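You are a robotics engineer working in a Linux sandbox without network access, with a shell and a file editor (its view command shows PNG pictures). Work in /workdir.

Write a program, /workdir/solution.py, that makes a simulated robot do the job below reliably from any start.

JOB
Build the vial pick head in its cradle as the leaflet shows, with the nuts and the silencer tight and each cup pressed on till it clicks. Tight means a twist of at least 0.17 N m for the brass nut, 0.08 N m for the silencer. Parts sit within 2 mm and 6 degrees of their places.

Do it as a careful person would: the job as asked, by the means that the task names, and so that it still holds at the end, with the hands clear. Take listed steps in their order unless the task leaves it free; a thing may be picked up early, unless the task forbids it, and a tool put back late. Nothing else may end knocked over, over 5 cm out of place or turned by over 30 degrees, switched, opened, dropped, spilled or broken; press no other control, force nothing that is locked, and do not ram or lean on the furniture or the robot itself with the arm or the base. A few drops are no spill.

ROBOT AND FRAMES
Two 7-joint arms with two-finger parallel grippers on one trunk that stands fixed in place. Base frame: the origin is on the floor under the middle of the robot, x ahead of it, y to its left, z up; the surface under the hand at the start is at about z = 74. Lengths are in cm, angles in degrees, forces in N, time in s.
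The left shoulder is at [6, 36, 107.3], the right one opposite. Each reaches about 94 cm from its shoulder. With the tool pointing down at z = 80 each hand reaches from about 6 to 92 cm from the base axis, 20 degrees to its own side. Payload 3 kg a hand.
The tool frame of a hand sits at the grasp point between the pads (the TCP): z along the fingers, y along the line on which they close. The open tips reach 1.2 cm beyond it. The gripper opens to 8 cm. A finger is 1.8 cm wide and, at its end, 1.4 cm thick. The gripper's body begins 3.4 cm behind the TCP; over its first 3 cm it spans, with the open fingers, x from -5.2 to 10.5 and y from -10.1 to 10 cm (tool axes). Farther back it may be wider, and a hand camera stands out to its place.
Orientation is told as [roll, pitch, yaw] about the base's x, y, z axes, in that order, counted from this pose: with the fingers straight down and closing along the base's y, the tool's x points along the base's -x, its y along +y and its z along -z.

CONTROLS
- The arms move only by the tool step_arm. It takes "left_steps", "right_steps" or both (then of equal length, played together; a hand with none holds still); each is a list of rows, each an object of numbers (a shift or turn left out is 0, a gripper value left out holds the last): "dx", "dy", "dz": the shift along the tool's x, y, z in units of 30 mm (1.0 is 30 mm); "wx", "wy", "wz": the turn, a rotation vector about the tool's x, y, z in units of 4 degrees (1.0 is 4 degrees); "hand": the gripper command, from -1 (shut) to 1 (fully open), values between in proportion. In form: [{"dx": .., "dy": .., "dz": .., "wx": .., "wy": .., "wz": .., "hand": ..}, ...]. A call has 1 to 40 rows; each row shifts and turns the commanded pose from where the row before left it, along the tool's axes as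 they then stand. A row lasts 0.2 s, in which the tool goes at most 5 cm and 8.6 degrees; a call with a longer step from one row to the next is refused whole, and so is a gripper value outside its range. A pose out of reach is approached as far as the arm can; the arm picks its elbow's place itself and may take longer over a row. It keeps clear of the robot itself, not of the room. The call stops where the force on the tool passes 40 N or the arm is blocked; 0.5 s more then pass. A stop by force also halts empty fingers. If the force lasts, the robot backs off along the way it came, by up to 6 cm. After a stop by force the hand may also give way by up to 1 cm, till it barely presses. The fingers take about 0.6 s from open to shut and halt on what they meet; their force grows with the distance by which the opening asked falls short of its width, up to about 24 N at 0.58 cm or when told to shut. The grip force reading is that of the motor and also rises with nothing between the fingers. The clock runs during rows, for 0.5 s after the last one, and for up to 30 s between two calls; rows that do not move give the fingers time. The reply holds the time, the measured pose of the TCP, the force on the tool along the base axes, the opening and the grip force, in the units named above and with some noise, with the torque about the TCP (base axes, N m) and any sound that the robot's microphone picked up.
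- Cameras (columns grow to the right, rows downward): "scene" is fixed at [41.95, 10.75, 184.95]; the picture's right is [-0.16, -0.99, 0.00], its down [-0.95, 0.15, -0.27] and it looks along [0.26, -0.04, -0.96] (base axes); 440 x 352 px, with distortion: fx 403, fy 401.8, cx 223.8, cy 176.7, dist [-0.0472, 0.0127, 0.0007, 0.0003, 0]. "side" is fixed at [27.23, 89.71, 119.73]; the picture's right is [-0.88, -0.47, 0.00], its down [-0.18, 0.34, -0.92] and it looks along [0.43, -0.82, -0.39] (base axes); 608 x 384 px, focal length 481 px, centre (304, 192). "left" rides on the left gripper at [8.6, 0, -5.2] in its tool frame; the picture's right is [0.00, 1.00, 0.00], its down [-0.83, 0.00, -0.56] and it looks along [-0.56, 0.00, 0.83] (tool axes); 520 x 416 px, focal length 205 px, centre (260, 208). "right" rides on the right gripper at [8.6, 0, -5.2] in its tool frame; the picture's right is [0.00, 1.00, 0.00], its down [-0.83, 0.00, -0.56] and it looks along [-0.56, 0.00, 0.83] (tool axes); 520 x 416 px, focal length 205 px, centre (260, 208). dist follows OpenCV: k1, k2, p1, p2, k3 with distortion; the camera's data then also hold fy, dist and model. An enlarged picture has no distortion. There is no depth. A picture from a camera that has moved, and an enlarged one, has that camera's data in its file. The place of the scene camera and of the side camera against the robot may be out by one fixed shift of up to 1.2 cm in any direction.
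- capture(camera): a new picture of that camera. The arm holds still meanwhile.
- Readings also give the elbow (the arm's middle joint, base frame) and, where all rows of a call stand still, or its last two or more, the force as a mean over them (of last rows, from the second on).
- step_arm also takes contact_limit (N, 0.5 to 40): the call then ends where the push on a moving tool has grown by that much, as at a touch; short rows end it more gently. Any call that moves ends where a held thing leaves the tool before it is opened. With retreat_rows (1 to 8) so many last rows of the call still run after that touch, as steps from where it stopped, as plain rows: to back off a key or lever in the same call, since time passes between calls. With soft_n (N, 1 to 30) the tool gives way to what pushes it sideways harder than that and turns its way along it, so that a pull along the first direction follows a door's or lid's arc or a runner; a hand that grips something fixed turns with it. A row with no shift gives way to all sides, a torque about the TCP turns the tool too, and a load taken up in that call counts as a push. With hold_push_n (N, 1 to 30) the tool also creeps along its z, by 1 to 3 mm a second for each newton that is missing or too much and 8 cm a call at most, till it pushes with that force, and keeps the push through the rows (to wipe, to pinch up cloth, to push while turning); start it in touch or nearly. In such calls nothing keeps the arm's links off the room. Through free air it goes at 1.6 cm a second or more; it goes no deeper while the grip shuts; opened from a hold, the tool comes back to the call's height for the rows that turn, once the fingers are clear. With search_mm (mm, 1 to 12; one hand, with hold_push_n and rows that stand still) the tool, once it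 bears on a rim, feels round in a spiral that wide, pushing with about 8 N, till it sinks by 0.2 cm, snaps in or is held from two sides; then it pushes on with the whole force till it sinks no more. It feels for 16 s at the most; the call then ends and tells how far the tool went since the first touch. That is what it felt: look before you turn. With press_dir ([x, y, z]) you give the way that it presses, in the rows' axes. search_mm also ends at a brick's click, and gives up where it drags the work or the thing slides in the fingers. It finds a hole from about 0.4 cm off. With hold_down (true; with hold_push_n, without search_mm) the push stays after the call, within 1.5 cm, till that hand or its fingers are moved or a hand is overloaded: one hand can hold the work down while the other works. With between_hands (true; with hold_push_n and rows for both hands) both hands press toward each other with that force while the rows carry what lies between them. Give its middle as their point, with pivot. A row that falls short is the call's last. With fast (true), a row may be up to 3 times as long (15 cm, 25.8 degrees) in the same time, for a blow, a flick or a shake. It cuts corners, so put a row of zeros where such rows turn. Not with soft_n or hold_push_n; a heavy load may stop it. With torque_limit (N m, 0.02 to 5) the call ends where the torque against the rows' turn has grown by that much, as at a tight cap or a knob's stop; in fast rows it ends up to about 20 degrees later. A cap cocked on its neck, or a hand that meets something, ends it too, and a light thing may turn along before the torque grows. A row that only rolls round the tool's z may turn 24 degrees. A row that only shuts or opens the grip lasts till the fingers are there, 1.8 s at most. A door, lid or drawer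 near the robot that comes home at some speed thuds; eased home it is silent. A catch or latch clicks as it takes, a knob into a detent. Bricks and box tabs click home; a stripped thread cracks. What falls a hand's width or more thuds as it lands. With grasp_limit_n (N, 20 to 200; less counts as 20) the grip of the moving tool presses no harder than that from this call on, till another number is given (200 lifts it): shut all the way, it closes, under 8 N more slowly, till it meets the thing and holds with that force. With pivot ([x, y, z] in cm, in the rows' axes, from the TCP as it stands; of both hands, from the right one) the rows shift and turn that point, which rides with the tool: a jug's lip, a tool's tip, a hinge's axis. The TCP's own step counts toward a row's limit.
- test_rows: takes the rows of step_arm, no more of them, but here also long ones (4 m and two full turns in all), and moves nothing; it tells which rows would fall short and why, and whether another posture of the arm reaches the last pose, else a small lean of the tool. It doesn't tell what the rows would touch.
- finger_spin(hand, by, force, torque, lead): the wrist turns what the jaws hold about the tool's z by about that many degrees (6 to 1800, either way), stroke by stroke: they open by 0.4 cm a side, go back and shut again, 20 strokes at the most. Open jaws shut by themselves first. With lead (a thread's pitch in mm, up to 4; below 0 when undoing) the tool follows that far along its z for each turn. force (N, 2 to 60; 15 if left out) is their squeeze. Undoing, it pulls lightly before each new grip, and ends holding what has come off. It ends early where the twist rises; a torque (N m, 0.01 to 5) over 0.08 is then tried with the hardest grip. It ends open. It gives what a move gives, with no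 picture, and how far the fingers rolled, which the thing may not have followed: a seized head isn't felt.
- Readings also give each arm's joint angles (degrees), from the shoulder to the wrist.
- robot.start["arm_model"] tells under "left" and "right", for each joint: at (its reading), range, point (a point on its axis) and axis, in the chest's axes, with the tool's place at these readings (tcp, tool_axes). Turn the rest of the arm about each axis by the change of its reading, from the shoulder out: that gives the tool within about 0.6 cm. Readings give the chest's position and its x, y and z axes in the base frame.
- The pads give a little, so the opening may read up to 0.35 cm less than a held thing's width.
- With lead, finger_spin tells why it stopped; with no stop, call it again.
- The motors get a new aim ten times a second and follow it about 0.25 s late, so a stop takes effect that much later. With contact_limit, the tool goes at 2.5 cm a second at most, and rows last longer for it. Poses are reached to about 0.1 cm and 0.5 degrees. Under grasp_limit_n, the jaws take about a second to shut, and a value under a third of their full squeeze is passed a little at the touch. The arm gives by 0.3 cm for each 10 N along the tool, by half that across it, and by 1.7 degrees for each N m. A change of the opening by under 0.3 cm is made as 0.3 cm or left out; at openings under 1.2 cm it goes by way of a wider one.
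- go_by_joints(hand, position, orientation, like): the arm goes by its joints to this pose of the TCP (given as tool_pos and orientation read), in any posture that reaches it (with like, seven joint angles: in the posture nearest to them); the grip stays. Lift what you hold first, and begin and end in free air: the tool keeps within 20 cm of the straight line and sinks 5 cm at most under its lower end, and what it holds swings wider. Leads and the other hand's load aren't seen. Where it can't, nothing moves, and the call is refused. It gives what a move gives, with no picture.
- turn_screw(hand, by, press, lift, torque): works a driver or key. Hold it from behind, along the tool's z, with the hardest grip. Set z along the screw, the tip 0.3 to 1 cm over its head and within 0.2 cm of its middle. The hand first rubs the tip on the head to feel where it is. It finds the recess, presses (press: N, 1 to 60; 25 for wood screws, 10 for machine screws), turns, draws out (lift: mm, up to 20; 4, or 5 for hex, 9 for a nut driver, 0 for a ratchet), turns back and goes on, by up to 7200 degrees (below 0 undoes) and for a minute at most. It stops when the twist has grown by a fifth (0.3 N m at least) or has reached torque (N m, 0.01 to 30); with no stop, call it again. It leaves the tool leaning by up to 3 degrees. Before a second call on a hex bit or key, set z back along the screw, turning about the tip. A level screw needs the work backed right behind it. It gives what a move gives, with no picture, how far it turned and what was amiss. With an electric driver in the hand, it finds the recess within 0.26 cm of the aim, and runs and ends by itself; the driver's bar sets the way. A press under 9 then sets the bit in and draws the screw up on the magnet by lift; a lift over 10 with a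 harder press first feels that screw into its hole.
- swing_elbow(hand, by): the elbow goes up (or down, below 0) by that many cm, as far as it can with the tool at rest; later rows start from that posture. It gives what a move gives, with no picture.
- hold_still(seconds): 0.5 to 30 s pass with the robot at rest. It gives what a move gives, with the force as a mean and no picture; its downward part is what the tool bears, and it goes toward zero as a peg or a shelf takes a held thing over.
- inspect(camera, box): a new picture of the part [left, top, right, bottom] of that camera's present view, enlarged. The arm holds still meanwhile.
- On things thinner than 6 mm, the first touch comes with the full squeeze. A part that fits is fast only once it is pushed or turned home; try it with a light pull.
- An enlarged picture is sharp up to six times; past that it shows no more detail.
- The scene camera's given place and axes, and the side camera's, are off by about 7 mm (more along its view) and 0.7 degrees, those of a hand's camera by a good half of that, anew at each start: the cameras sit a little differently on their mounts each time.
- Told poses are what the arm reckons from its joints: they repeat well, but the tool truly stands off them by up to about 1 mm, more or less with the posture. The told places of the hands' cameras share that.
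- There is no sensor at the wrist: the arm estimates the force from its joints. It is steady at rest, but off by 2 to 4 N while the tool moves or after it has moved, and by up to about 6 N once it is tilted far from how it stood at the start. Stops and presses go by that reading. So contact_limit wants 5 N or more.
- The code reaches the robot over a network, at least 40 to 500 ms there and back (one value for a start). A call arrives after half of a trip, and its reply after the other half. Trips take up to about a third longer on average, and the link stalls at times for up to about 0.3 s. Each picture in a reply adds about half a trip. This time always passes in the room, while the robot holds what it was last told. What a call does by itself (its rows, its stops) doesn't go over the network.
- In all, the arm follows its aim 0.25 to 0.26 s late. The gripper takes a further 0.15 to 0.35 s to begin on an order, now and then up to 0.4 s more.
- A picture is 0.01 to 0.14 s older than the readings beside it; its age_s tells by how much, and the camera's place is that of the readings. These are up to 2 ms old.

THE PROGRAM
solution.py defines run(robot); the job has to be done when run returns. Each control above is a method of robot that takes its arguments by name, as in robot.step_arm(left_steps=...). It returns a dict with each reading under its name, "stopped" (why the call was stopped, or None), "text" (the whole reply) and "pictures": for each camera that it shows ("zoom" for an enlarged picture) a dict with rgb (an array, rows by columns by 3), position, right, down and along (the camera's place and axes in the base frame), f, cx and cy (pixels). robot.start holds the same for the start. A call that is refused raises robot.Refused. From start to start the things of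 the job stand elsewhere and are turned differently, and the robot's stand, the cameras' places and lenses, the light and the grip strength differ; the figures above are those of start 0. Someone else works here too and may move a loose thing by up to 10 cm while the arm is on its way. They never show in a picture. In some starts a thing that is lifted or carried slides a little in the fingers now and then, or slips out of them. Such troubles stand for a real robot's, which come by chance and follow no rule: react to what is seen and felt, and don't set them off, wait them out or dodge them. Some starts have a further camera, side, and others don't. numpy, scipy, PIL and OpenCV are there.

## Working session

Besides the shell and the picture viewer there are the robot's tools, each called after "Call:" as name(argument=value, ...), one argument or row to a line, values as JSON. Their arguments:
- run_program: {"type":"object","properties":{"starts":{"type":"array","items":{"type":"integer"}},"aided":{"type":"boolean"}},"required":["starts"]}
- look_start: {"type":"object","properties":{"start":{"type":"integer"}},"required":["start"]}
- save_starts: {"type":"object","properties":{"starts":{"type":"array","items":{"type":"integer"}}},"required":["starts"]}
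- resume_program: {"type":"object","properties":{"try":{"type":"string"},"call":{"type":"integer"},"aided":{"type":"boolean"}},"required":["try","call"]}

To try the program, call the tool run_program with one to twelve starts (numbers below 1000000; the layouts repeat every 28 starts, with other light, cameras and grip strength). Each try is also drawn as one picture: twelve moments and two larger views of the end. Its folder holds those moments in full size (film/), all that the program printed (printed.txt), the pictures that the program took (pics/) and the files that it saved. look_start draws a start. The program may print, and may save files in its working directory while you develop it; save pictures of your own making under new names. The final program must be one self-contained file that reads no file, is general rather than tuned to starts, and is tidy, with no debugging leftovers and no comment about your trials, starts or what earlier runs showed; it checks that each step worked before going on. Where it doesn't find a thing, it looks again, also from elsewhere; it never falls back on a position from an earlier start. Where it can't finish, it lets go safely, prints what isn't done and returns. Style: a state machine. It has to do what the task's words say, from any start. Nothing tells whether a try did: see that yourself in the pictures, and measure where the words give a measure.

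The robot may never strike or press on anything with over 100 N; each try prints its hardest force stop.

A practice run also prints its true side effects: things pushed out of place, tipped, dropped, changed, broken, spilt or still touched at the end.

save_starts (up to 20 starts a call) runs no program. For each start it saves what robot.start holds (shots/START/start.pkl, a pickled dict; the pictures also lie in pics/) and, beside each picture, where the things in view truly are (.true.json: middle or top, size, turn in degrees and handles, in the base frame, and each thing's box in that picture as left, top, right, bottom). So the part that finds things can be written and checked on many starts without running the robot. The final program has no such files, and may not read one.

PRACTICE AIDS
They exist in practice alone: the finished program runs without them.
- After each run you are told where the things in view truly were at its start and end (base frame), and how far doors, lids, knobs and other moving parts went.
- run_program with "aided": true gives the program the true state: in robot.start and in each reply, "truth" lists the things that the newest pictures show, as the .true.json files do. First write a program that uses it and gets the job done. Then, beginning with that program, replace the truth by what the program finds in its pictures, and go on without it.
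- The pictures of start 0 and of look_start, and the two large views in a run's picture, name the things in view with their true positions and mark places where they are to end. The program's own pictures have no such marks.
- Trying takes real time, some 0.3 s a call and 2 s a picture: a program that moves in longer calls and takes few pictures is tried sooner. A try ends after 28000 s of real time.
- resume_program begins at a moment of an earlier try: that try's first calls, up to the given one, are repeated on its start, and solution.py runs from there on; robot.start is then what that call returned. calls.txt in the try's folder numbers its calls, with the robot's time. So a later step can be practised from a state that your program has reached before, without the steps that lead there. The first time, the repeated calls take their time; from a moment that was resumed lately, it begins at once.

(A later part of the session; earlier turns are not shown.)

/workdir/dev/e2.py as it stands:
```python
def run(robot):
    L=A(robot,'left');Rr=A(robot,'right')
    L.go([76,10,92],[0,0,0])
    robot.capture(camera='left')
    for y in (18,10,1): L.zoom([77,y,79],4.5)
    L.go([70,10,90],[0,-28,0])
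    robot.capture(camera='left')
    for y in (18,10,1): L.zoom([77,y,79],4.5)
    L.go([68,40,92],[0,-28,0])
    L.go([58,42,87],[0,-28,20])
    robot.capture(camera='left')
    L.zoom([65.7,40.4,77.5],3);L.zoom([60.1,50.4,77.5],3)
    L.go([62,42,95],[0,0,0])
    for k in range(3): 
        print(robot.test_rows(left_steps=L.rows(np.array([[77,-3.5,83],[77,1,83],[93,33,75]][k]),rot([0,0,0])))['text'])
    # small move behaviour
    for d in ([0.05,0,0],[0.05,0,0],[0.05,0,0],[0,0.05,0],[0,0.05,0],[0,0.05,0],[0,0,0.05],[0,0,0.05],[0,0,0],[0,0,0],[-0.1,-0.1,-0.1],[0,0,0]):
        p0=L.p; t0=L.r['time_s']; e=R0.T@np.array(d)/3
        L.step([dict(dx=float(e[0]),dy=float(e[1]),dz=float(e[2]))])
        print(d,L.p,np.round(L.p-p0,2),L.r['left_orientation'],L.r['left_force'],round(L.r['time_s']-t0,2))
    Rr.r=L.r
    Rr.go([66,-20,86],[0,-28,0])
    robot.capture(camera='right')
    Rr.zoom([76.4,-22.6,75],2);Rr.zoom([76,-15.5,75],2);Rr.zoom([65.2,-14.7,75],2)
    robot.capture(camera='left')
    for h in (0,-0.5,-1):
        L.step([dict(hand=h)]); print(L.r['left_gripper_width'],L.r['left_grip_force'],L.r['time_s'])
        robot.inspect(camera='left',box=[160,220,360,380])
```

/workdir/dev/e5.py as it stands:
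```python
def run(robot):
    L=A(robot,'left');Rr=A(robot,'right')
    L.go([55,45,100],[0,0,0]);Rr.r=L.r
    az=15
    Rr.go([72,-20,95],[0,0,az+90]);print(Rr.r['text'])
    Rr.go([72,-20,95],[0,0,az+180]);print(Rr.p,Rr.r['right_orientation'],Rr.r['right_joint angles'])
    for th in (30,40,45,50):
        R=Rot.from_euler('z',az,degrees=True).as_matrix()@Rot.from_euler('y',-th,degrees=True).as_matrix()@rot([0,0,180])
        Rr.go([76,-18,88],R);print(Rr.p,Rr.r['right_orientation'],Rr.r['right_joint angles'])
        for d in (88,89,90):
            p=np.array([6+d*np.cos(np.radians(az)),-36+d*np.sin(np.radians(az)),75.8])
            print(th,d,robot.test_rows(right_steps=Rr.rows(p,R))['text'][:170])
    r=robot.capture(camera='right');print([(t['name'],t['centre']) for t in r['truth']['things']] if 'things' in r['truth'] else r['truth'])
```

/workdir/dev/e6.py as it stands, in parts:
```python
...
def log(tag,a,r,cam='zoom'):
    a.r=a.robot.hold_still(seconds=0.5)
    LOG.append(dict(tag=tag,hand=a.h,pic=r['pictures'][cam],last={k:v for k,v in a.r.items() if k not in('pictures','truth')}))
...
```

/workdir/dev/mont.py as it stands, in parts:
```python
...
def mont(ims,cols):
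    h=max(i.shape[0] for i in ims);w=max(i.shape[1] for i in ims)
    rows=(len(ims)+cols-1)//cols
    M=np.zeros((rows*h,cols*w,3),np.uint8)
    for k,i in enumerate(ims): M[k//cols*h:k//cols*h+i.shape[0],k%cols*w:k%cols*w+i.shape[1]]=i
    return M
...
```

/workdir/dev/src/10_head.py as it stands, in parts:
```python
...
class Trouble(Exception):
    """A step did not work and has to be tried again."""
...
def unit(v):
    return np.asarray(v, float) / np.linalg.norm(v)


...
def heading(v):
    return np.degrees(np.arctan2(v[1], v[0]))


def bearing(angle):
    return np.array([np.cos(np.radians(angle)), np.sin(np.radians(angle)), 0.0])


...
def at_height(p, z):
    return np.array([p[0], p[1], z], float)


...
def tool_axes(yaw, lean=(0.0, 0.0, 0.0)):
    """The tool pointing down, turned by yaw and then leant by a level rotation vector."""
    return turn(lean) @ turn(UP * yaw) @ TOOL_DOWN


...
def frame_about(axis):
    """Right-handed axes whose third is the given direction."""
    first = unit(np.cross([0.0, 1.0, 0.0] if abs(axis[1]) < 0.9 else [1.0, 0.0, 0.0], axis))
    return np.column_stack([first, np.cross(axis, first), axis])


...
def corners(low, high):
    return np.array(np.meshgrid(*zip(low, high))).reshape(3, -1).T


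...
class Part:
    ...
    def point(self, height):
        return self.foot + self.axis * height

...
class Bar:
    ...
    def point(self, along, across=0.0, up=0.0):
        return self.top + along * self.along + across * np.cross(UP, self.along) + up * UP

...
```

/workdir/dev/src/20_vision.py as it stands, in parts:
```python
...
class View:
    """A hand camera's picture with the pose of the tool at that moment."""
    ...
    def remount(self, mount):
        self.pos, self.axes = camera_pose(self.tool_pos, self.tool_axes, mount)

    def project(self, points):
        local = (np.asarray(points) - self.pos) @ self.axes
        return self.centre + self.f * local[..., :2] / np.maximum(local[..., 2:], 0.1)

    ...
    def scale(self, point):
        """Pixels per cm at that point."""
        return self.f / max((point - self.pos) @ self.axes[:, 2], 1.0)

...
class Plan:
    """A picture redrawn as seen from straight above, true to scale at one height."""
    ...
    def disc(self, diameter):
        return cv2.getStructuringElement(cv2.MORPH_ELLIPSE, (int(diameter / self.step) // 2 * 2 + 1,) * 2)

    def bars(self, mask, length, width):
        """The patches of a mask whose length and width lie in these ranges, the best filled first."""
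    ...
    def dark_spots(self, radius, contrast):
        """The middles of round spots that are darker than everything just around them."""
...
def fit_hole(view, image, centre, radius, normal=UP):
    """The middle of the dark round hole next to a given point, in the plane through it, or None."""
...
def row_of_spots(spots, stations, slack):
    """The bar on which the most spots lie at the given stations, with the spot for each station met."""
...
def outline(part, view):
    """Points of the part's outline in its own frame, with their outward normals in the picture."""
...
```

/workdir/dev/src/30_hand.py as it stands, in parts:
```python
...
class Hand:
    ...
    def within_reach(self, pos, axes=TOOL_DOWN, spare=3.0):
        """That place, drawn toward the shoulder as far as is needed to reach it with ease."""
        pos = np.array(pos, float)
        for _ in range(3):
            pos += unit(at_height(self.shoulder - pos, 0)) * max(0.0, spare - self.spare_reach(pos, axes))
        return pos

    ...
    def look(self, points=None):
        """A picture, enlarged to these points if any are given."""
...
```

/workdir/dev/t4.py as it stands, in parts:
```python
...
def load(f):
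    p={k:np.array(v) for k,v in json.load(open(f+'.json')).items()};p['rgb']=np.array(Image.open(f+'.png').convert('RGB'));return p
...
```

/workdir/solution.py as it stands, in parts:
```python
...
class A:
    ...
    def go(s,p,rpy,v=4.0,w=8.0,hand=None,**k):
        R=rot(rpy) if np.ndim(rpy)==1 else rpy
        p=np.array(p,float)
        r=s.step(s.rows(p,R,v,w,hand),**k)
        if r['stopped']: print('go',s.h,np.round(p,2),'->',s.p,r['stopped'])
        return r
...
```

View /workdir/start0/pics/000_scene.png

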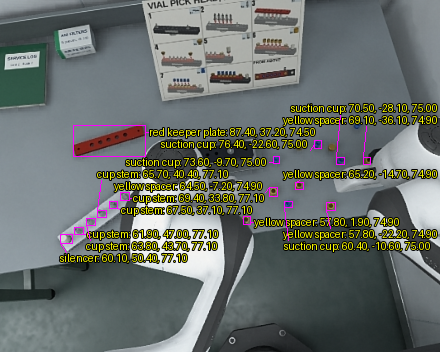

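```bash
cd /workdir && cat dev/show.py dev/mont.py dev/lib.py dev/e6.py dev/t8.py dev/t9.py dev/t4.py; ls runs; ls runs/009_start1 runs/009_start1/pics | head -80; cat runs/009_start1/calls.txt | head -30
```

```text
import sys,glob,os;sys.path.insert(0,os.path.dirname(__file__))
from mont import *
import argparse
a=argparse.ArgumentParser();a.add_argument('run');a.add_argument('-c',type=int,default=3);a.add_argument('-n',default=None);a.add_argument('-r',action='store_true');a.add_argument('-s',type=float,default=1);a.add_argument('-o',default='dev/m.png')
a=a.parse_args()
d=glob.glob(f'runs/{a.run}*')[0]
fs=sorted((f for f in glob.glob(d+'/pics/*.png') if '/000_' not in f),key=lambda f:int(os.path.basename(f).split('_')[0]))
if a.n:
    want=[]
    for t in a.n.split(','):
        if '-' in t: x,y=t.split('-');want+=range(int(x),int(y)+1)
        else: want.append(int(t))
    fs=[f for f in fs if int(os.path.basename(f).split('_')[0]) in want]
ims=[]
for f in fs:
    im=np.array(Image.open(f).convert('RGB'))
    if a.r: im=im[::-1,::-1].copy()
    if a.s!=1: im=cv2.resize(im,None,fx=a.s,fy=a.s,interpolation=cv2.INTER_AREA if a.s<1 else cv2.INTER_CUBIC)
    cv2.putText(im,os.path.basename(f)[:-4],(3,14),0,0.45,(255,255,0),1);ims.append(im)
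print(len(ims))
Image.fromarray(mont(ims,a.c)).save(a.o)
import pickle,numpy as np,cv2,sys
from PIL import Image
def mont(ims,cols):
    h=max(i.shape[0] for i in ims);w=max(i.shape[1] for i in ims)
    rows=(len(ims)+cols-1)//cols
    M=np.zeros((rows*h,cols*w,3),np.uint8)
    for k,i in enumerate(ims): M[k//cols*h:k//cols*h+i.shape[0],k%cols*w:k%cols*w+i.shape[1]]=i
    return M
if __name__=='__main__':
    ims=[]
    for s in range(12):
        d=pickle.load(open(f'shots/{s}/start.pkl','rb'))
        im=d['pictures']['scene']['rgb'].copy()
        cv2.putText(im,str(s),(5,20),0,0.7,(255,255,0),2)
        ims.append(im)
        print(s,list(d['pictures']),d['left_tool_pos'],d['right_tool_pos'],d['chest position'],d['pictures']['scene']['position'],d['pictures']['left']['f'],d['pictures']['right']['f'], [ (k,v['rgb'].shape) for k,v in d['pictures'].items()])
    Image.fromarray(mont(ims,4)).save('dev/m_scene.png')
import numpy as np, cv2, pickle
from scipy.spatial.transform import Rotation as Rot
R0=np.diag([-1.,1,-1])
def rot(rpy): return Rot.from_euler('xyz',rpy,degrees=True).as_matrix()@R0
def proj(p,X):
    X=np.atleast_2d(np.asarray(X,float))-p['position']
    z=X@p['along']
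    return np.c_[p['cx']+p['f']*(X@p['right'])/z,p['cy']+p['f']*(X@p['down'])/z]
class A:
    def __init__(s,robot,h):
        s.robot=robot;s.h=h;s.r=robot.start
    @property
    def p(s): return np.array(s.r[s.h+'_tool_pos'],float)
    @property
    def R(s): return rot(s.r[s.h+'_orientation'])
    def rows(s,p,R,v=4.0,w=8.0,hand=None):
        p0,Rc=s.p,s.R
        rv=Rot.from_matrix(Rc.T@R).as_rotvec(degrees=True)
        n=int(max(1,np.ceil(np.linalg.norm(p-p0)/v),np.ceil(np.linalg.norm(rv)/w)))
        out=[]
        for i in range(n):
            d=Rc.T@(p-p0)/n/3; a=rv/n/4
            row=dict(dx=d[0],dy=d[1],dz=d[2],wx=a[0],wy=a[1],wz=a[2])
            row={k:float(x) for k,x in row.items()}
            if hand is not None: row['hand']=hand
            out.append(row); Rc=Rc@Rot.from_rotvec(rv/n,degrees=True).as_matrix()
        return out
    def step(s,rows,**k):
        s.r=s.robot.step_arm(**{s.h+'_steps':rows},**k); return s.r
    def go(s,p,rpy,v=4.0,w=8.0,hand=None,**k):
        R=rot(rpy) if np.ndim(rpy)==1 else rpy
        p=np.array(p,float)
        r=s.step(s.rows(p,R,v,w,hand),**k)
        if r['stopped']: print('go',s.h,np.round(p,2),'->',s.p,r['stopped'])
        return r
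    def cam(s):
        R=s.R
        return dict(position=s.p+R@[8.6,0,-5.2],right=R@[0,1,0],down=R@[-.828,0,-.5607],along=R@[-.5607,0,.828],f=204.6,cx=260,cy=208)
    def zoom(s,X,rad):
        c=s.cam(); u=proj(c,X)[0]; d=(np.array(X)-c['position'])@c['along']
        h=max(rad/d*204.6,35); 
        box=[u[0]-h*1.25,u[1]-h,u[0]+h*1.25,u[1]+h]
        box=[int(round(x)) for x in [max(box[0],0),max(box[1],0),min(box[2],520),min(box[3],416)]]
        return s.robot.inspect(camera=s.h,box=box)['pictures']['zoom']
LOG=[]
def log(tag,a,r,cam='zoom'):
    a.r=a.robot.hold_still(seconds=0.5)
    LOG.append(dict(tag=tag,hand=a.h,pic=r['pictures'][cam],last={k:v for k,v in a.r.items() if k not in('pictures','truth')}))
def holes(a,tag):
    a.r=a.robot.hold_still(seconds=0.5)
    c=a.cam();u=proj(c,[[77+dx,y,78.6] for dx in(-2,2) for y in(19,-3.5)])
    lo=np.maximum(u.min(0),0);hi=np.minimum(u.max(0),[520,416])
    log(tag,a,a.robot.inspect(camera=a.h,box=[int(lo[0]),int(lo[1]),int(hi[0]),int(hi[1])]))
def fingers(a):
    for h in (1,0.2,-0.75):
        a.step([dict(hand=h)])
        log('fing',a,a.robot.inspect(camera=a.h,box={1:[135,220,385,416],0.2:[165,230,355,382],-0.75:[195,250,325,354]}[h]))
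    a.step([dict(hand=1)])
def run(robot):
    L=A(robot,'left');Rr=A(robot,'right')
    Rr.go([50,-40,100],[0,0,0]);L.r=Rr.r
    for p,o in [([76,9,99],[0,0,0]),([76,9,90],[0,0,0]),([76,9,90],[0,0,60]),([76,9,90],[0,0,-60]),([76,9,90],[0,0,-120]),([76,9,90],[0,0,0]),([70,15,90],[0,0,0]),([70,3,88],[0,0,0]),([76,9,88],[0,-25,0]),([72,9,90],[0,15,0])]:
        L.go(p,o); holes(L,'holes')
    L.go([58,12,90],[0,0,0]); L.go([58,12,84],[0,0,0]);fingers(L)
    L.go([58,12,92],[0,0,0]);L.go([50,45,98],[0,0,0])
    Rr.r=L.r
    for p,o in [([72,0,99],[0,0,30]),([72,0,90],[0,0,30]),([72,0,90],[0,0,-20]),([72,0,90],[0,0,90]),([72,0,90],[0,0,150]),([72,0,90],[0,0,45]),([66,5,90],[0,0,45]),([74,-6,88],[0,0,45]),([74,6,88],[0,-25,25])]:
        Rr.go(p,o); holes(Rr,'holes')
    Rr.go([60,-30,92],[0,0,0]);Rr.go([58,-38,84],[0,0,0]); fingers(Rr)
    pickle.dump(LOG,open('log.pkl','wb'))
import pickle,numpy as np,cv2,sys
sys.path.insert(0,'dev')
from lib import *
from t3 import hole
from mont import *
from scipy.optimize import least_squares
np.set_printoptions(precision=3,suppress=True,linewidth=200)
RM=np.array([[0,1,0],[-.8269,0,-.5623],[-.5623,0,.8269]]).T;TM=np.array([8.63,0,-5.15])
out={};ims=[]
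for st in (1,2,3,5,6):
    L=pickle.load(open(f'runs/009_start{st}/log.pkl','rb'))
    for h in('left','right'):
        obs=[]
        for k,e in enumerate(L):
            if e['hand']!=h: continue
            if e['tag']=='fing' and st in(1,2):ims.append(e['pic']['rgb'][::2,::2])
            if e['tag']!='holes':continue
            p=e['pic'];g=p['rgb'].astype(np.float32).mean(2)
            for j,y in enumerate([5,2.5,0,-2.5,-5,-13.4]):
                try:o=hole(p,g,np.array([77,12+y,78.6]))
                except ValueError:o=None
                if o is not None and o[2]<0.02: obs.append((k,j,proj(p,o[0])[0],o[1]))
        for mode in('cam','tool','tool2'):
            def res(q):
                out=[]
                dR=Rot.from_rotvec(q[3:6],degrees=True).as_matrix()
                for k,j,u,r in obs:
                    p=L[k]['pic'];d=L[k]['last']
                    Rc=np.c_[p['right'],p['down'],p['along']];t=p['position']
                    if mode=='tool2': Rc=rot(d[h+'_orientation'])@RM
                    if mode!='cam': t=d[h+'_tool_pos']+Rc@RM.T@TM
                    t=t+Rc@q[:3];Rc=Rc@dR
                    s=[5,2.5,0,-2.5,-5,q[10]][j];a=np.radians(q[9])
                    X=Rc.T@(q[6:9]+s*np.array([-np.sin(a),np.cos(a),0])-t)
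                    out+=list((X[:2]/X[2]-(u-[p['cx'],p['cy']])/p['f'])*X[2]*10)
                return np.array(out)
            s=least_squares(res,[0]*6+[77,12,78.6,0,-13.4],loss='soft_l1',f_scale=0.3)
            print(st,h[0],mode[:5].ljust(5),len(obs),s.x,'rms %.3f'%np.sqrt((s.fun**2).mean()),'r %.3f %.3f'%(np.median([o[3] for o in obs if o[1]<5]),np.median([o[3] for o in obs if o[1]==5])))
            out[st,h,mode]=s.x
pickle.dump(out,open('dev/ba.pkl','wb'))
Image.fromarray(mont(ims,6)).save('dev/m.png')
import pickle,numpy as np,cv2,sys
sys.path.insert(0,'dev')
from t4 import *
from scipy import ndimage as ndi
np.set_printoptions(precision=3,suppress=True,linewidth=200)
RM=np.array([[0,1,0],[-.8269,0,-.5623],[-.5623,0,.8269]]).T;TM=np.array([8.63,0,-5.15])
ba=pickle.load(open('dev/ba.pkl','rb'));ims=[]
def edge(p,g,P,n,sg):
    t=np.arange(-.25,.25,.005);I=samp(g,p,P[:,None]+t[None,:,None]*np.array(n)).mean(0)
    G=np.maximum(sg*ndi.gaussian_filter1d(I,3,order=1),0)**4
    return (G*t).sum()/G.sum()
for st in (1,2,3,5,6):
    L=pickle.load(open(f'runs/009_start{st}/log.pkl','rb'))
    for h in('left','right'):
      line=f'{st} {h[0]}'
      for mode in('tool','cam'):
        F=[e for e in L if e['tag']=='fing' and e['hand']==h]
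        for e in (F[2],F[1]):
          p=dict(e['pic']);p['position']=TM;p['right'],p['down'],p['along']=RM.T;p=corr(p,ba[st,h,mode]);w=e['last'][h+'_gripper_width']
          g=p['rgb'].astype(float).mean(2);v=[]
          for s in(-1,1):
            v.append(1.1+edge(p,g,np.array([[.9,s*(w/2+y),1.1] for y in np.linspace(.2,.6,9)]),[0,0,1],1))
            v.append(s*(.77+edge(p,g,np.array([[.9,s*(w/2+.77),z] for z in np.linspace(-.3,.8,9)]),[0,s,0],1)))
          line+=' | tip %.3f dz %.3f y %.3f half %.3f'%((v[0]+v[2])/2,v[0]-v[2],(v[1]+v[3])/2,(v[3]-v[1])/2)
          if mode=='cam':break
          if st==2 and e is F[2]: ims.append(rect(p,[.9,0,0],[0,1,0],[0,0,-1],2.5,2.2,150,.5))
      print(line)
Image.fromarray(mont(ims,2)).save('dev/m.png')
import pickle,numpy as np,cv2,sys,json
sys.path.insert(0,'dev')
from lib import *
from t3 import samp
from mont import *
def load(f):
    p={k:np.array(v) for k,v in json.load(open(f+'.json')).items()};p['rgb']=np.array(Image.open(f+'.png').convert('RGB'));return p
def corr(p,q):
    p=dict(p);Rc=np.c_[p['right'],p['down'],p['along']];p['position']=p['position']+Rc@q[:3]
    Rc=Rc@Rot.from_rotvec(q[3:6],degrees=True).as_matrix();p['right'],p['down'],p['along']=Rc.T;return p
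def rect(p,o,ex,ey,w,h,s,grid=1.0):
    a=np.arange(-w,w,1/s);b=np.arange(h,-h,-1/s);B,A_=np.meshgrid(b,a,indexing='ij')
    X=np.array(o)+A_[...,None]*np.array(ex)+B[...,None]*np.array(ey)
    im=np.stack([np.nan_to_num(samp(p['rgb'][...,c].astype(float),p,X)) for c in range(3)],-1)
    im=(255*(im/255)**0.7).astype(np.uint8).copy()
    for t in np.arange(-np.floor(w/grid)*grid,w,grid):
        for v in np.arange(-np.floor(h/grid)*grid,h,grid):
            cv2.circle(im,(int(round((t+w)*s)),int(round((h-v)*s))),1 if abs(t)>1e-6 and abs(v)>1e-6 else 2,(0,255,0),-1)
    return im
QL=np.array([-0.054,0.093,-0.666,-0.124,0.178,-0.235]);QR=np.array([0.185,-0.161,-0.438,0.418,-0.261,-0.05])
if __name__=='__main__':
    L=pickle.load(open('runs/006_start0/log.pkl','rb'))
    a=rect(corr(load('runs/005_start0/pics/002_left'),QL),[77,9.5,78.42],[0,-1,0],[1,0,0],20,6,45)
    b=[rect(corr(load('runs/005_start0/pics/%03d_zoom'%k),QL),[77,y,78.42],[0,-1,0],[0,0,1],3.3,3,130,0.5) for k,y in((8,18.5),(10,0.5))]
    Image.fromarray(mont([a,mont(b,2)],1)[:]).save('dev/m.png')
002_start1
003_start0
004_start0
005_start0
006_start0
006_start4
006_start7
006_start8
007_start0
008_start8
009_start1
009_start2
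009_start3
009_start5
009_start6
runs/009_start1:
calls.txt
film
film.png
log.pkl
pics
printed.txt
solution.py

runs/009_start1/pics:
000_left.json
000_left.png
000_right.json
000_right.png
000_scene.json
000_scene.png
000_side.json
000_side.png
004_zoom.json
004_zoom.png
009_zoom.json
009_zoom.png
014_zoom.json
014_zoom.png
019_zoom.json
019_zoom.png
024_zoom.json
024_zoom.png
029_zoom.json
029_zoom.png
033_zoom.json
033_zoom.png
038_zoom.json
038_zoom.png
042_zoom.json
042_zoom.png
047_zoom.json
047_zoom.png
053_zoom.json
053_zoom.png
056_zoom.json
056_zoom.png
060_zoom.json
060_zoom.png
068_zoom.json
068_zoom.png
073_zoom.json
073_zoom.png
078_zoom.json
078_zoom.png
083_zoom.json
083_zoom.png
088_zoom.json
088_zoom.png
093_zoom.json
093_zoom.png
097_zoom.json
097_zoom.png
102_zoom.json
102_zoom.png
106_zoom.json
106_zoom.png
112_zoom.json
112_zoom.png
116_zoom.json
116_zoom.png
119_zoom.json
119_zoom.png
1 1.3 s step_arm
2 3.0 s step_arm
3 4.1 s hold_still
4 4.2 s inspect
5 5.3 s hold_still
6 6.6 s step_arm
7 7.7 s hold_still
8 7.7 s inspect
9 8.8 s hold_still
10 11.0 s step_arm
11 12.0 s hold_still
12 12.1 s inspect
13 13.2 s hold_still
14 17.1 s step_arm
15 18.2 s hold_still
16 18.2 s inspect
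17 19.4 s hold_still
18 21.5 s step_arm
19 22.6 s hold_still
20 22.6 s inspect
21 23.8 s hold_still
22 27.3 s step_arm
23 28.4 s hold_still
24 28.4 s inspect
25 29.6 s hold_still
26 30.9 s step_arm
27 31.9 s hold_still
28 32.0 s inspect
29 33.1 s hold_still
30 34.5 s step_arm
```

View /workdir/start0/pics/000_left.png

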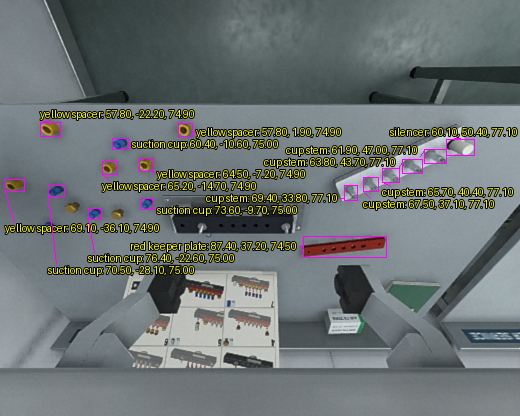

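```bash
cd /workdir && ls runs/005_start0/pics | grep png | tr '\n' ' '; ls runs/007_start0/pics | grep png | tr '\n' ' '; ls runs/004_start0/pics | grep png | tr '\n' ' '; ls runs/003_start0/pics | grep png | tr '\n' ' '; python3 dev/show.py 005 -c 3 -r -n 1-30 -s 0.8
```

```text
000_left.png 000_right.png 000_scene.png 000_side.png 002_left.png 003_zoom.png 004_zoom.png 005_zoom.png 007_left.png 008_zoom.png 009_zoom.png 010_zoom.png 014_left.png 015_zoom.png 016_zoom.png 036_right.png 037_zoom.png 038_zoom.png 039_zoom.png 040_left.png 042_zoom.png 045_zoom.png 047_zoom.png 000_left.png 000_right.png 000_scene.png 000_side.png 006_zoom.png 008_zoom.png 011_zoom.png 014_zoom.png 016_zoom.png 026_zoom.png 029_zoom.png 039_zoom.png 041_zoom.png 051_zoom.png 053_zoom.png 000_left.png 000_right.png 000_scene.png 000_side.png 003_left.png 004_zoom.png 005_zoom.png 006_zoom.png 007_zoom.png 008_zoom.png 009_zoom.png 010_zoom.png 011_zoom.png 012_zoom.png 000_left.png 000_right.png 000_scene.png 000_side.png 001_zoom.png 002_zoom.png 003_zoom.png 004_zoom.png 005_zoom.png 007_left.png 11
```

View /workdir/dev/m.png

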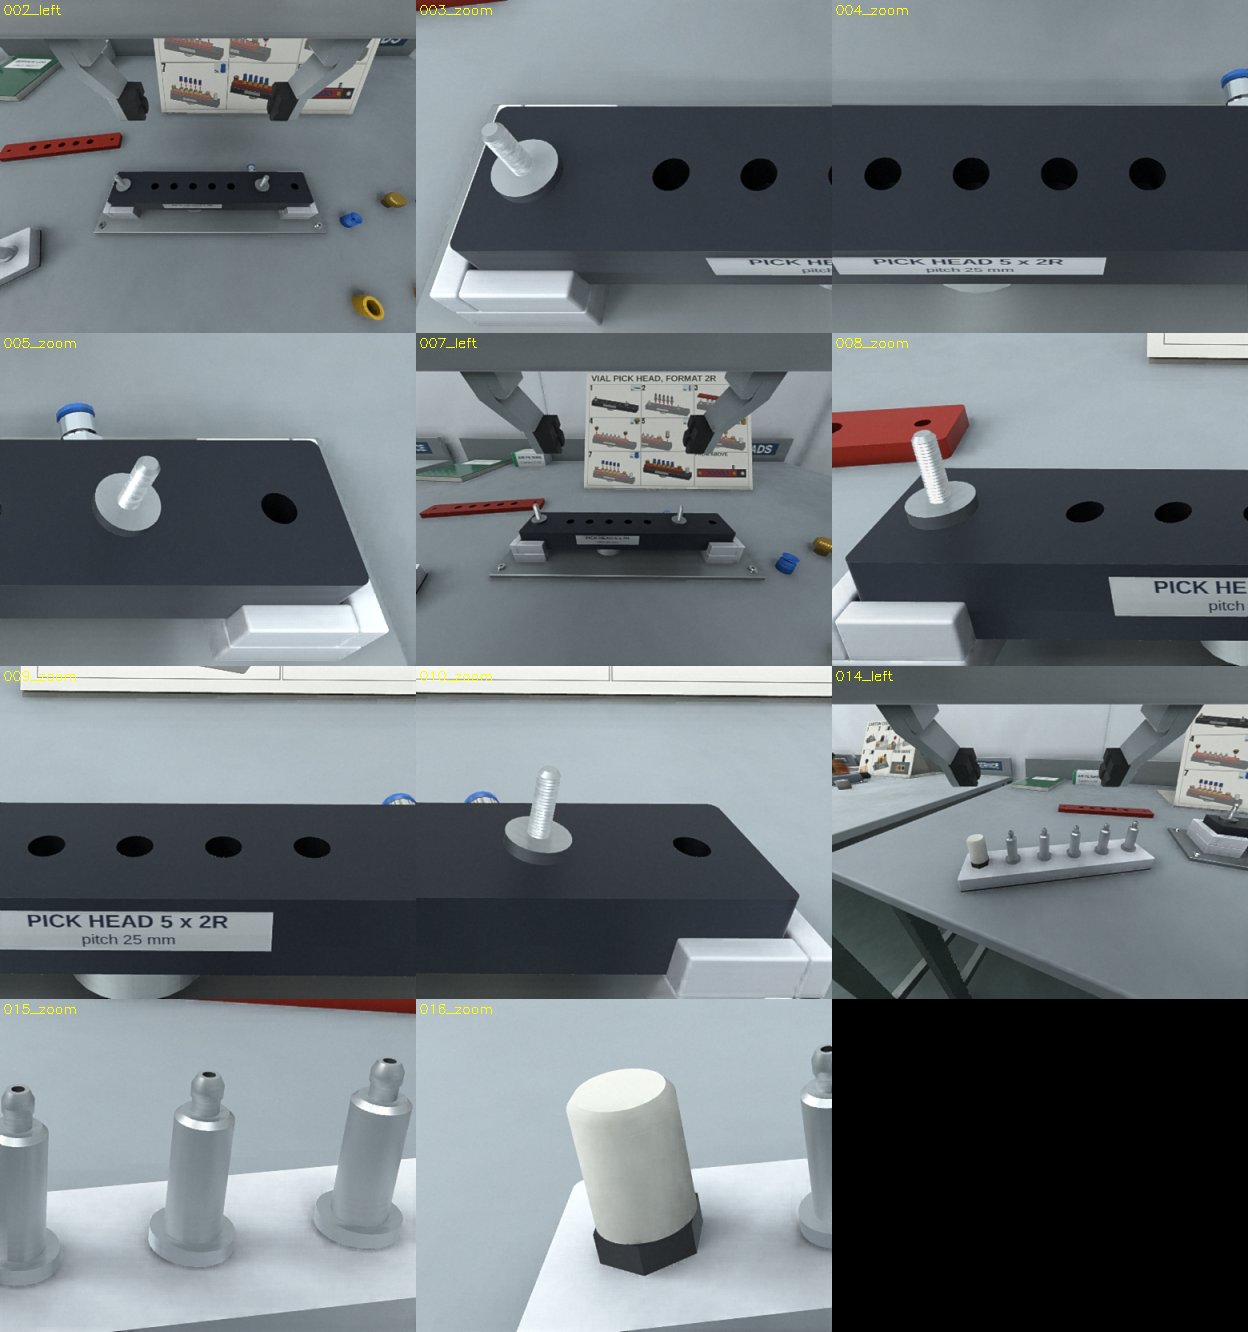

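```bash
cd /workdir && df -h . | tail -1; nproc; free -g | head -2; python3 -c "
import pickle
d=pickle.load(open('shots/0/start.pkl','rb'))
print(d.keys()); print(d['text'][:300]); print(d['arm_model']['left'].keys(), d['arm_model']['left']['point'][0], d['arm_model']['left']['range'])
for s in range(14):
    d=pickle.load(open(f'shots/{s}/start.pkl','rb'));print(s,d['left_tool_pos'],d['left_orientation'],d['right_tool_pos'],d['chest position'])
L=pickle.load(open('runs/006_start0/log.pkl','rb'))
print([(e['tag'],e['hand'][0],e['last'][e['hand']+'_tool_pos']) for e in L if e['tag']=='survey'])
"; cat runs/009_start1/pics/004_zoom.json; cat runs/009_start1/printed.txt | head
```

```text
/dev/vda        252G  1.7G   80G   3% /
2
               total        used        free      shared  buff/cache   available
Mem:               3           0           3           0           0           3
dict_keys(['stopped', 'text', 'time_s', 'left_tool_pos', 'left_orientation', 'left_force', 'left_wrist_torque', 'left_gripper_width', 'left_grip_force', 'left_joint angles', 'left_elbow', 'right_tool_pos', 'right_orientation', 'right_force', 'right_wrist_torque', 'right_gripper_width', 'right_grip_force', 'right_joint angles', 'right_elbow', 'chest position', 'chest axes', 'pictures', 'arm_model'])
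time_s: 0.0
left_tool_pos: [57.73, 15.37, 107.34]
left_orientation: [0.0, 0.1, -0.1]
left_force: [0.0, 0.0, 0.0]
left_wrist_torque: [0.0, 0.0, 0.0]
left_gripper_width: 8.0
left_grip_force: 0.0
left_joint angles: [17.9, 1.6, 3.9, 116.2, -0.1, 62.3, 21.7]
left_elbow: [14.52, 32.71, 138.69]
right_tool_
dict_keys(['at', 'range', 'point', 'axis', 'slides', 'tcp', 'tool_axes']) [6.0, 36.0, 0.0] [[-164.0, 164.0], [-99.0, 99.0], [-164.0, 164.0], [6.0, 174.0], [-164.0, 164.0], [-33.0, 179.0], [-209.0, 119.0]]
0 [57.73, 15.37, 107.34] [0.0, 0.1, -0.1] [57.56, -24.95, 100.6] [0.0, 0.01, 107.29]
1 [57.68, 19.08, 104.36] [0.0, 0.0, -0.1] [50.81, -30.85, 104.71] [-0.0, 0.01, 107.31]
2 [59.3, 19.21, 101.32] [0.0, 0.0, 0.0] [47.59, -30.03, 105.11] [0.02, -0.01, 107.31]
3 [50.18, 25.6, 101.84] [0.0, 0.0, 0.0] [50.43, -18.04, 104.95] [0.01, -0.0, 107.3]
4 [48.84, 16.2, 103.89] [-0.1, 0.0, 0.0] [57.39, -23.71, 100.89] [0.0, -0.01, 107.31]
5 [48.74, 18.23, 106.02] [0.0, 0.0, -0.2] [51.5, -22.51, 103.75] [0.02, -0.01, 107.33]
6 [55.76, 15.58, 103.24] [0.0, 0.0, -0.1] [49.08, -26.62, 102.33] [-0.01, -0.01, 107.29]
7 [59.91, 15.94, 105.25] [0.0, 0.0, 0.0] [62.4, -30.99, 103.04] [-0.0, 0.01, 107.31]
8 [57.4, 26.55, 107.73] [-0.1, 0.0, 0.4] [46.36, -23.57, 104.75] [0.01, -0.01, 107.32]
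9 [55.49, 25.85, 109.26] [0.0, 0.0, 0.0] [45.97, -26.59, 110.22] [0.0, -0.01, 107.29]
10 [61.56, 23.8, 106.04] [0.0, 0.0, -0.1] [52.82, -23.88, 100.7] [0.0, -0.0, 107.3]
11 [63.47, 28.46, 103.8] [0.0, 0.0, 0.0] [47.06, -25.3, 106.29] [0.01, 0.03, 107.28]
12 [48.11, 20.81, 106.83] [0.0, 0.0, 0.0] [59.63, -24.57, 103.78] [-0.0, -0.01, 107.3]
13 [59.69, 16.84, 104.62] [0.0, 0.0, 0.0] [45.24, -27.18, 108.51] [0.01, 0.01, 107.3]
[('survey', 'r', [75.95, -15.01, 95.99])]
{"position": [67.39, 8.98, 104.08], "right": [0.0016, 1.0, -0.0003], "down": [0.827, -0.0011, 0.5622], "along": [0.5622, -0.0011, -0.827], "f": 591.1, "cx": 288.9, "cy": 352.4, "age_s": 0.054}
```

```bash
cd /workdir && cat > dev/src/40_bench.py <<'EOF'

# ---------------------------------------------------------------- the manifold and the cameras

# Views of the manifold: station, height, way back toward the shoulder, turn of the last joint, outward lean.
CALIBRATION_VIEWS = ((3, 20, 2, 0, 0), (3, 11.5, 1, 60, 0), (3, 11.5, 1, 0, 0), (3, 10, 0, 0, 25),
                     (3, 11.5, 5, -10, -15), (-2, 11.5, 4, -40, 0), (8, 10, 3, -70, 0), (3, 11.5, 1, -110, 0))


def around(points, margin):
    return corners(np.min(points, axis=0) - margin, np.max(points, axis=0) + margin)


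def manifold_holes(view, guess, width):
    """The bar through the manifold's holes, turned toward its port if that is seen, and their pixels by station."""
    area = around([guess.point(-16), guess.point(16)], 4)
    plan = Plan(view, guess.top[2], area.min(0), area.max(0), 0.07, width)
    bar, met = row_of_spots(plan.dark_spots(0.5, 0.2), STEM_HOLES + (PORT,), 0.35)
    if not set(STEM_HOLES) <= set(met):
        return None, {}
    if PORT not in met and bar.along @ guess.along < 0:
        bar, met = Bar(bar.top, -bar.along), {-station: spot for station, spot in met.items()}
    holes = {station: fit_hole(view, view.grey, spot, 0.49) for station, spot in met.items()}
    return bar, {station: view.project(hole) for station, hole in holes.items() if hole is not None}


def spot_manifold(hand):
    """The manifold's rough place from where the hand is, or None."""
    view = hand.look()
    plan = Plan(view, BENCH_GUESS + MANIFOLD_HEIGHT, (45, -55), (105, 65), 0.2, hand.width)
    dark = cv2.morphologyEx((plan.grey < 0.55).astype(np.uint8), cv2.MORPH_OPEN, plan.disc(2.0))
    for guess in plan.bars(dark > 0, (19, 34), (3.5, 11)):
        closer = hand.look(around([guess.point(-15), guess.point(15)], 2))
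        bar, holes = manifold_holes(closer, guess, hand.width)
        if PORT in holes:
            return bar
    return None


def adjust_mount(sightings, guess):
    """The camera's mounting error and the manifold's place that explain all sightings, and what is left over."""
    def misfit(q):
        bar, misses = Bar(q[6:9], bearing(q[9])), []
        for view, holes in sightings:
            view.remount(q[:6])
            misses += [(view.project(bar.point(station)) - pixel) / view.scale(bar.point(station))
                       for station, pixel in holes.items()]
        return np.concatenate(misses)

    start = np.concatenate([np.zeros(6), guess.top, [heading(guess.along)]])
    q = least_squares(lambda q: np.append(misfit(q), q[:6] * 0.03), start, loss='soft_l1', f_scale=0.03).x
    return q[:6], Bar(q[6:9], bearing(q[9])), float(np.percentile(np.abs(misfit(q)), 90))


def calibrate(hand, guess, extra_height):
    """Finds how the hand's camera sits, and where the manifold is by this arm's reckoning."""
    sightings = []
    for station, height, back, twist, lean in CALIBRATION_VIEWS:
        aim = guess.point(station, up=height + extra_height)
        outward = unit(at_height(aim - hand.shoulder, 0))
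        axes = tool_axes(heading(outward) + twist * hand.side, lean * np.cross(outward, UP))
        hand.go((hand.within_reach(aim - back * outward, axes, 1.5), axes))
        view = hand.look(around([guess.point(STEM_HOLES[-1]), guess.point(PORT)], (2.5, 2.5, 0)))
        holes = manifold_holes(view, guess, hand.width)[1]
        if holes:
            sightings.append((view, holes))
    if len(sightings) < 6:
        raise Trouble(f'the {hand.name} camera saw too little of the manifold')
    mount, manifold, error = adjust_mount(sightings, guess)
    if error > 0.06:
        raise Trouble(f'the {hand.name} camera could not be calibrated')
    hand.mount, hand.manifold = mount, manifold
EOF
cat > dev/build.sh <<'EOF'
#!/bin/bash
# usage: dev/build.sh [tail.py ...]
cd /workdir && cat dev/src/*.py "$@" > solution.py && python3 -m py_compile solution.py && wc -l solution.py
EOF
chmod +x dev/build.sh
cat > dev/rec.py <<'EOF'


# ================= dev only
import pickle as _pickle, time as _time, traceback as _tb
np.set_printoptions(precision=2, suppress=True, linewidth=200)
class Rec:
    def __init__(s, robot):
        s.robot = robot; s.Refused = robot.Refused; s.start = robot.start; s.log = []; s.n = 0; s.truth = robot.start.get('truth')
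        s.f = open('rec.pkl', 'wb'); s.put('start', {}, robot.start)
    def put(s, name, kw, r):
        if isinstance(r, dict):
            r = dict(r)
            r['pictures'] = {k: dict(v, rgb=cv2.imencode('.png', np.asarray(v['rgb']))[1]) for k, v in (r.get('pictures') or {}).items()}
            if r.get('truth'): s.truth = r['truth']
        _pickle.dump((name, kw, r), s.f); s.f.flush()
    def __getattr__(s, name):
        def f(**kw):
            s.n += 1
            try: r = getattr(s.robot, name)(**kw)
            except s.robot.Refused as e:
                s.put(name, kw, str(e)); raise
            s.put(name, kw, r); return r
        return f
def dev_main(robot, body):
    r = robot if getattr(robot, 'replay', False) else Rec(robot)
    t = _time.process_time()
    try: body(r)
    except Exception: print(_tb.format_exc()[-1500:])
    print('calls', r.n, 'cpu %.0f' % (_time.process_time() - t))
EOF
cat > dev/rp.py <<'EOF'
"""offline helpers: load a recorded run; replay the current source on it"""
import pickle,glob,sys,types,numpy as np,cv2
from PIL import Image
sys.path.insert(0,'/workdir/dev')
from mont import mont
np.set_printoptions(precision=2,suppress=True,linewidth=200)
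def src(*tails):
    m=types.ModuleType('sol');sys.modules['sol']=m
    code=''.join(open(f).read() for f in sorted(glob.glob('/workdir/dev/src/*.py'))+list(tails))
    open('/tmp/sol.py','w').write(code)
    exec(compile(code,'/tmp/sol.py','exec'),m.__dict__);return m
def dec(r):
    if not isinstance(r,dict): return r
    r=dict(r);r['pictures']={k:dict(v,rgb=cv2.imdecode(v['rgb'],1)) for k,v in r['pictures'].items()};return r
def load(run):
    f=open(glob.glob(f'/workdir/runs/{run}*/rec.pkl')[0],'rb');L=[]
    while True:
        try:L.append(pickle.load(f))
        except EOFError:return L
class End(BaseException):pass
class Replay:
    replay=True
    class Refused(Exception):pass
    def __init__(s,run,stop=None): s.L=load(run);s.start=dec(s.L[0][2]);s.n=0;s.stop=stop;s.truth=s.start.get('truth')
    def __getattr__(s,name):
        def f(**kw):
            s.n+=1
            if s.n>=len(s.L) or (s.stop and s.n>s.stop): raise End('end')
            n,k,r=s.L[s.n]
            if n!=name: raise End(f'diverged at {s.n}: {name} vs {n}')
            if isinstance(r,str): raise s.Refused(r)
            if r.get('truth'): s.truth=r['truth']
            return dec(r)
        return f
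def views(S,run,mounts=None):
    """call number -> View (with .hand, .width)"""
    L=load(run);out={};last=dict(L[0][2])
    for i,(n,k,r) in enumerate(L):
        if not isinstance(r,dict):continue
        last.update(r)
        if n in('capture','inspect') and k['camera'] in('left','right'):
            h=k['camera'];p=list(dec(r)['pictures'].values())[0]
            v=S.View(p,last[h+'_tool_pos'],(mounts or {}).get(h,np.zeros(6)));v.hand=h;v.width=last[h+'_gripper_width'];v.truth=last.get('truth');out[i]=v
    return out
def img(v,gain=1.0): return np.clip(v.rgb*gain,0,255).astype(np.uint8).copy()
def dots(im,px,col=(255,0,0),r=0):
    for u in np.atleast_2d(px):
        if np.isfinite(u).all() and abs(u).max()<5000:
            if r: cv2.circle(im,(int(u[0]),int(u[1])),r,col,1)
            elif 0<=u[0]<im.shape[1] and 0<=u[1]<im.shape[0]: im[int(u[1]),int(u[0])]=col
def draw_part(S,im,v,part,col=(255,0,0)):
    p,n,b=S.outline(part,v);dots(im,v.project(part.foot+p@S.frame_about(part.axis).T),col)
def save(ims,cols,labels=None,rot=True,scale=1,out='/workdir/dev/m.png'):
    o=[]
    for i,im in enumerate(ims):
        im=(im[::-1,::-1] if rot else im).copy()
        if scale!=1: im=cv2.resize(im,None,fx=scale,fy=scale,interpolation=cv2.INTER_AREA if scale<1 else cv2.INTER_CUBIC)
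        if labels: cv2.putText(im,str(labels[i]),(3,14),0,0.45,(255,255,0),1)
        o.append(im)
    Image.fromarray(mont(o,cols)).save(out)
if __name__=='__main__':
    import argparse
    a=argparse.ArgumentParser();a.add_argument('run');a.add_argument('-c',type=int,default=3);a.add_argument('-n',default='0-9999');a.add_argument('-s',type=float,default=.8);a.add_argument('-t',action='store_true');a=a.parse_args()
    want=[]
    for t in a.n.split(','):
        x,_,y=t.partition('-');want+=range(int(x),int(y or x)+1)
    L=load(a.run)
    if a.t:
        for i in want:
            if i>=len(L):break
            n,k,r=L[i]
            if isinstance(r,str): print(i,n,'REFUSED',r[:150]);continue
            h='left' if 'left_steps' in k or k.get('hand')=='left' or k.get('camera')=='left' else 'right' if 'right_steps' in k or 'hand' in k or 'camera' in k else h if i and 'h' in dir() else 'left'
            kk={x:(len(y) if x.endswith('steps') else y) for x,y in k.items() if x not in('box','camera','seconds')}
            if 'time_s' in r and h+'_tool_pos' in r: print(i,'%.0fs'%r['time_s'],n[:6],kk,r[h+'_tool_pos'],r[h+'_orientation'],'F',r[h+'_force'],'w',r[h+'_gripper_width'],r[h+'_grip_force'],(r['stopped'] or '')[:60],*[f'{x}={y}' for x,y in r.items() if not x.startswith(('left','right','chest')) and x not in('stopped','text','time_s','pictures','truth','arm_model')])
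            else: print(i,n,kk)
    else:
        ims=[(i,list(dec(L[i][2])['pictures'].values())[0]['rgb']) for i in want if 0<i<len(L) and L[i][0] in('capture','inspect') and isinstance(L[i][2],dict)]
        print([i for i,_ in ims]);save([m for _,m in ims],a.c,[i for i,_ in ims],scale=a.s)
EOF
cat > dev/t10.py <<'EOF'
from rp import *
S=src()
import time
for st in range(14):
    d=pickle.load(open(f'/workdir/shots/{st}/start.pkl','rb'))
    v=S.View(d['pictures']['left'],d['left_tool_pos'],np.zeros(6))
    plan=S.Plan(v,78.57,(45,-55),(105,65),0.2,8)
    dark=cv2.morphologyEx((plan.grey<0.55).astype(np.uint8),cv2.MORPH_OPEN,plan.disc(2.0))
    print(st,[(b.top,round(S.heading(b.along))) for b in plan.bars(dark>0,(19,34),(3.5,11))])
for st in (1,2,3,5,6):
    L=pickle.load(open(f'/workdir/runs/009_start{st}/log.pkl','rb'))
    for h in('left','right'):
        sg=[];g=S.Bar(np.array([77.5,12.6,78.57]),S.bearing(-88));t=time.time()
        for e in L:
            if e['hand']==h and e['tag']=='holes':
                v=S.View(e['pic'],e['last'][h+'_tool_pos'],np.zeros(6));b,ho=S.manifold_holes(v,g,8);sg.append((v,ho))
        m,b,err=S.adjust_mount([s for s in sg if s[1]],g)
        print(st,h,[len(s[1]) for s in sg],m,b.top,round(S.heading(b.along),2),round(err,3),'%.1fs'%(time.time()-t))
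EOF
cd dev && python3 t10.py
```

```text
0 [(array([74.3 ,  9.7 , 78.57]), 90)]
1 [(array([74.  ,  9.8 , 78.57]), 90)]
2 [(array([74.6 ,  9.9 , 78.57]), 90)]
3 [(array([48.3 , 51.6 , 78.57]), 90)]
4 [(array([74.24,  9.82, 78.57]), 95)]
5 [(array([48.3 , 49.3 , 78.57]), 90)]
6 [(array([73.5 , 10.12, 78.57]), 89)]
7 [(array([74.5 ,  9.7 , 78.57]), 90)]
8 [(array([75.4 ,  9.68, 78.57]), 91)]
9 [(array([88.6 , 38.56, 78.57]), 59), (array([75.6 ,  9.1 , 78.57]), 90)]
10 [(array([74.7 ,  9.5 , 78.57]), 90)]
11 [(array([75.35,  9.87, 78.57]), 91)]
12 [(array([74.4 ,  9.  , 78.57]), 90)]
13 [(array([74.4 ,  9.41, 78.57]), 89)]
1 left [6, 6, 6, 6, 6, 6, 6, 6, 6, 6] [-0.1   0.14  0.17 -0.17 -0.06 -0.19] [76.98 11.92 78.57] -89.95 0.021 5.5s
1 right [6, 0, 6, 6, 6, 6, 6, 0, 6] [-0.15 -0.53 -0.21 -0.09  0.18 -0.01] [76.99 11.98 78.57] -90.04 0.006 3.6s
2 left [6, 6, 6, 6, 6, 6, 6, 6, 6, 0] [-0.4  -0.11 -0.13  0.09  0.21 -0.11] [77.02 11.97 78.56] -90.07 0.011 5.2s
2 right [6, 0, 6, 6, 6, 6, 6, 0, 6] [ 0.09 -0.15 -0.08  0.24 -0.11  0.04] [77.07 11.88 78.55] -89.95 0.024 4.2s
3 left [6, 6, 6, 6, 6, 6, 6, 6, 6, 6] [-0.17  0.23 -0.34 -0.01  0.06  0.07] [77.01 11.99 78.57] -90.09 0.017 4.8s
3 right [6, 0, 6, 6, 6, 6, 6, 0, 6] [-0.03 -0.23 -0.15 -0.39 -0.48 -0.25] [77.06 11.94 78.56] -90.13 0.023 3.5s
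5 left [6, 6, 6, 6, 6, 6, 6, 6, 6, 6] [-0.21  0.33 -0.67 -0.02 -0.2   0.09] [76.98 11.84 78.62] -90.21 0.016 5.0s
5 right [6, 0, 6, 6, 6, 0, 6, 0, 6] [-0.3  -0.21 -0.98 -0.02 -0.51 -0.02] [77.04 12.   78.63] -90.0 0.013 3.5s
6 left [6, 6, 6, 6, 6, 6, 6, 6, 6, 6] [-0.38  0.19  0.31 -0.58 -0.13 -0.5 ] [77.01 11.94 78.56] -89.99 0.01 5.6s
6 right [6, 0, 6, 6, 6, 6, 6, 0, 6] [ 0.26 -0.15 -0.02  0.12 -0.05  0.17] [76.89 12.04 78.52] -90.17 0.028 4.3s
```

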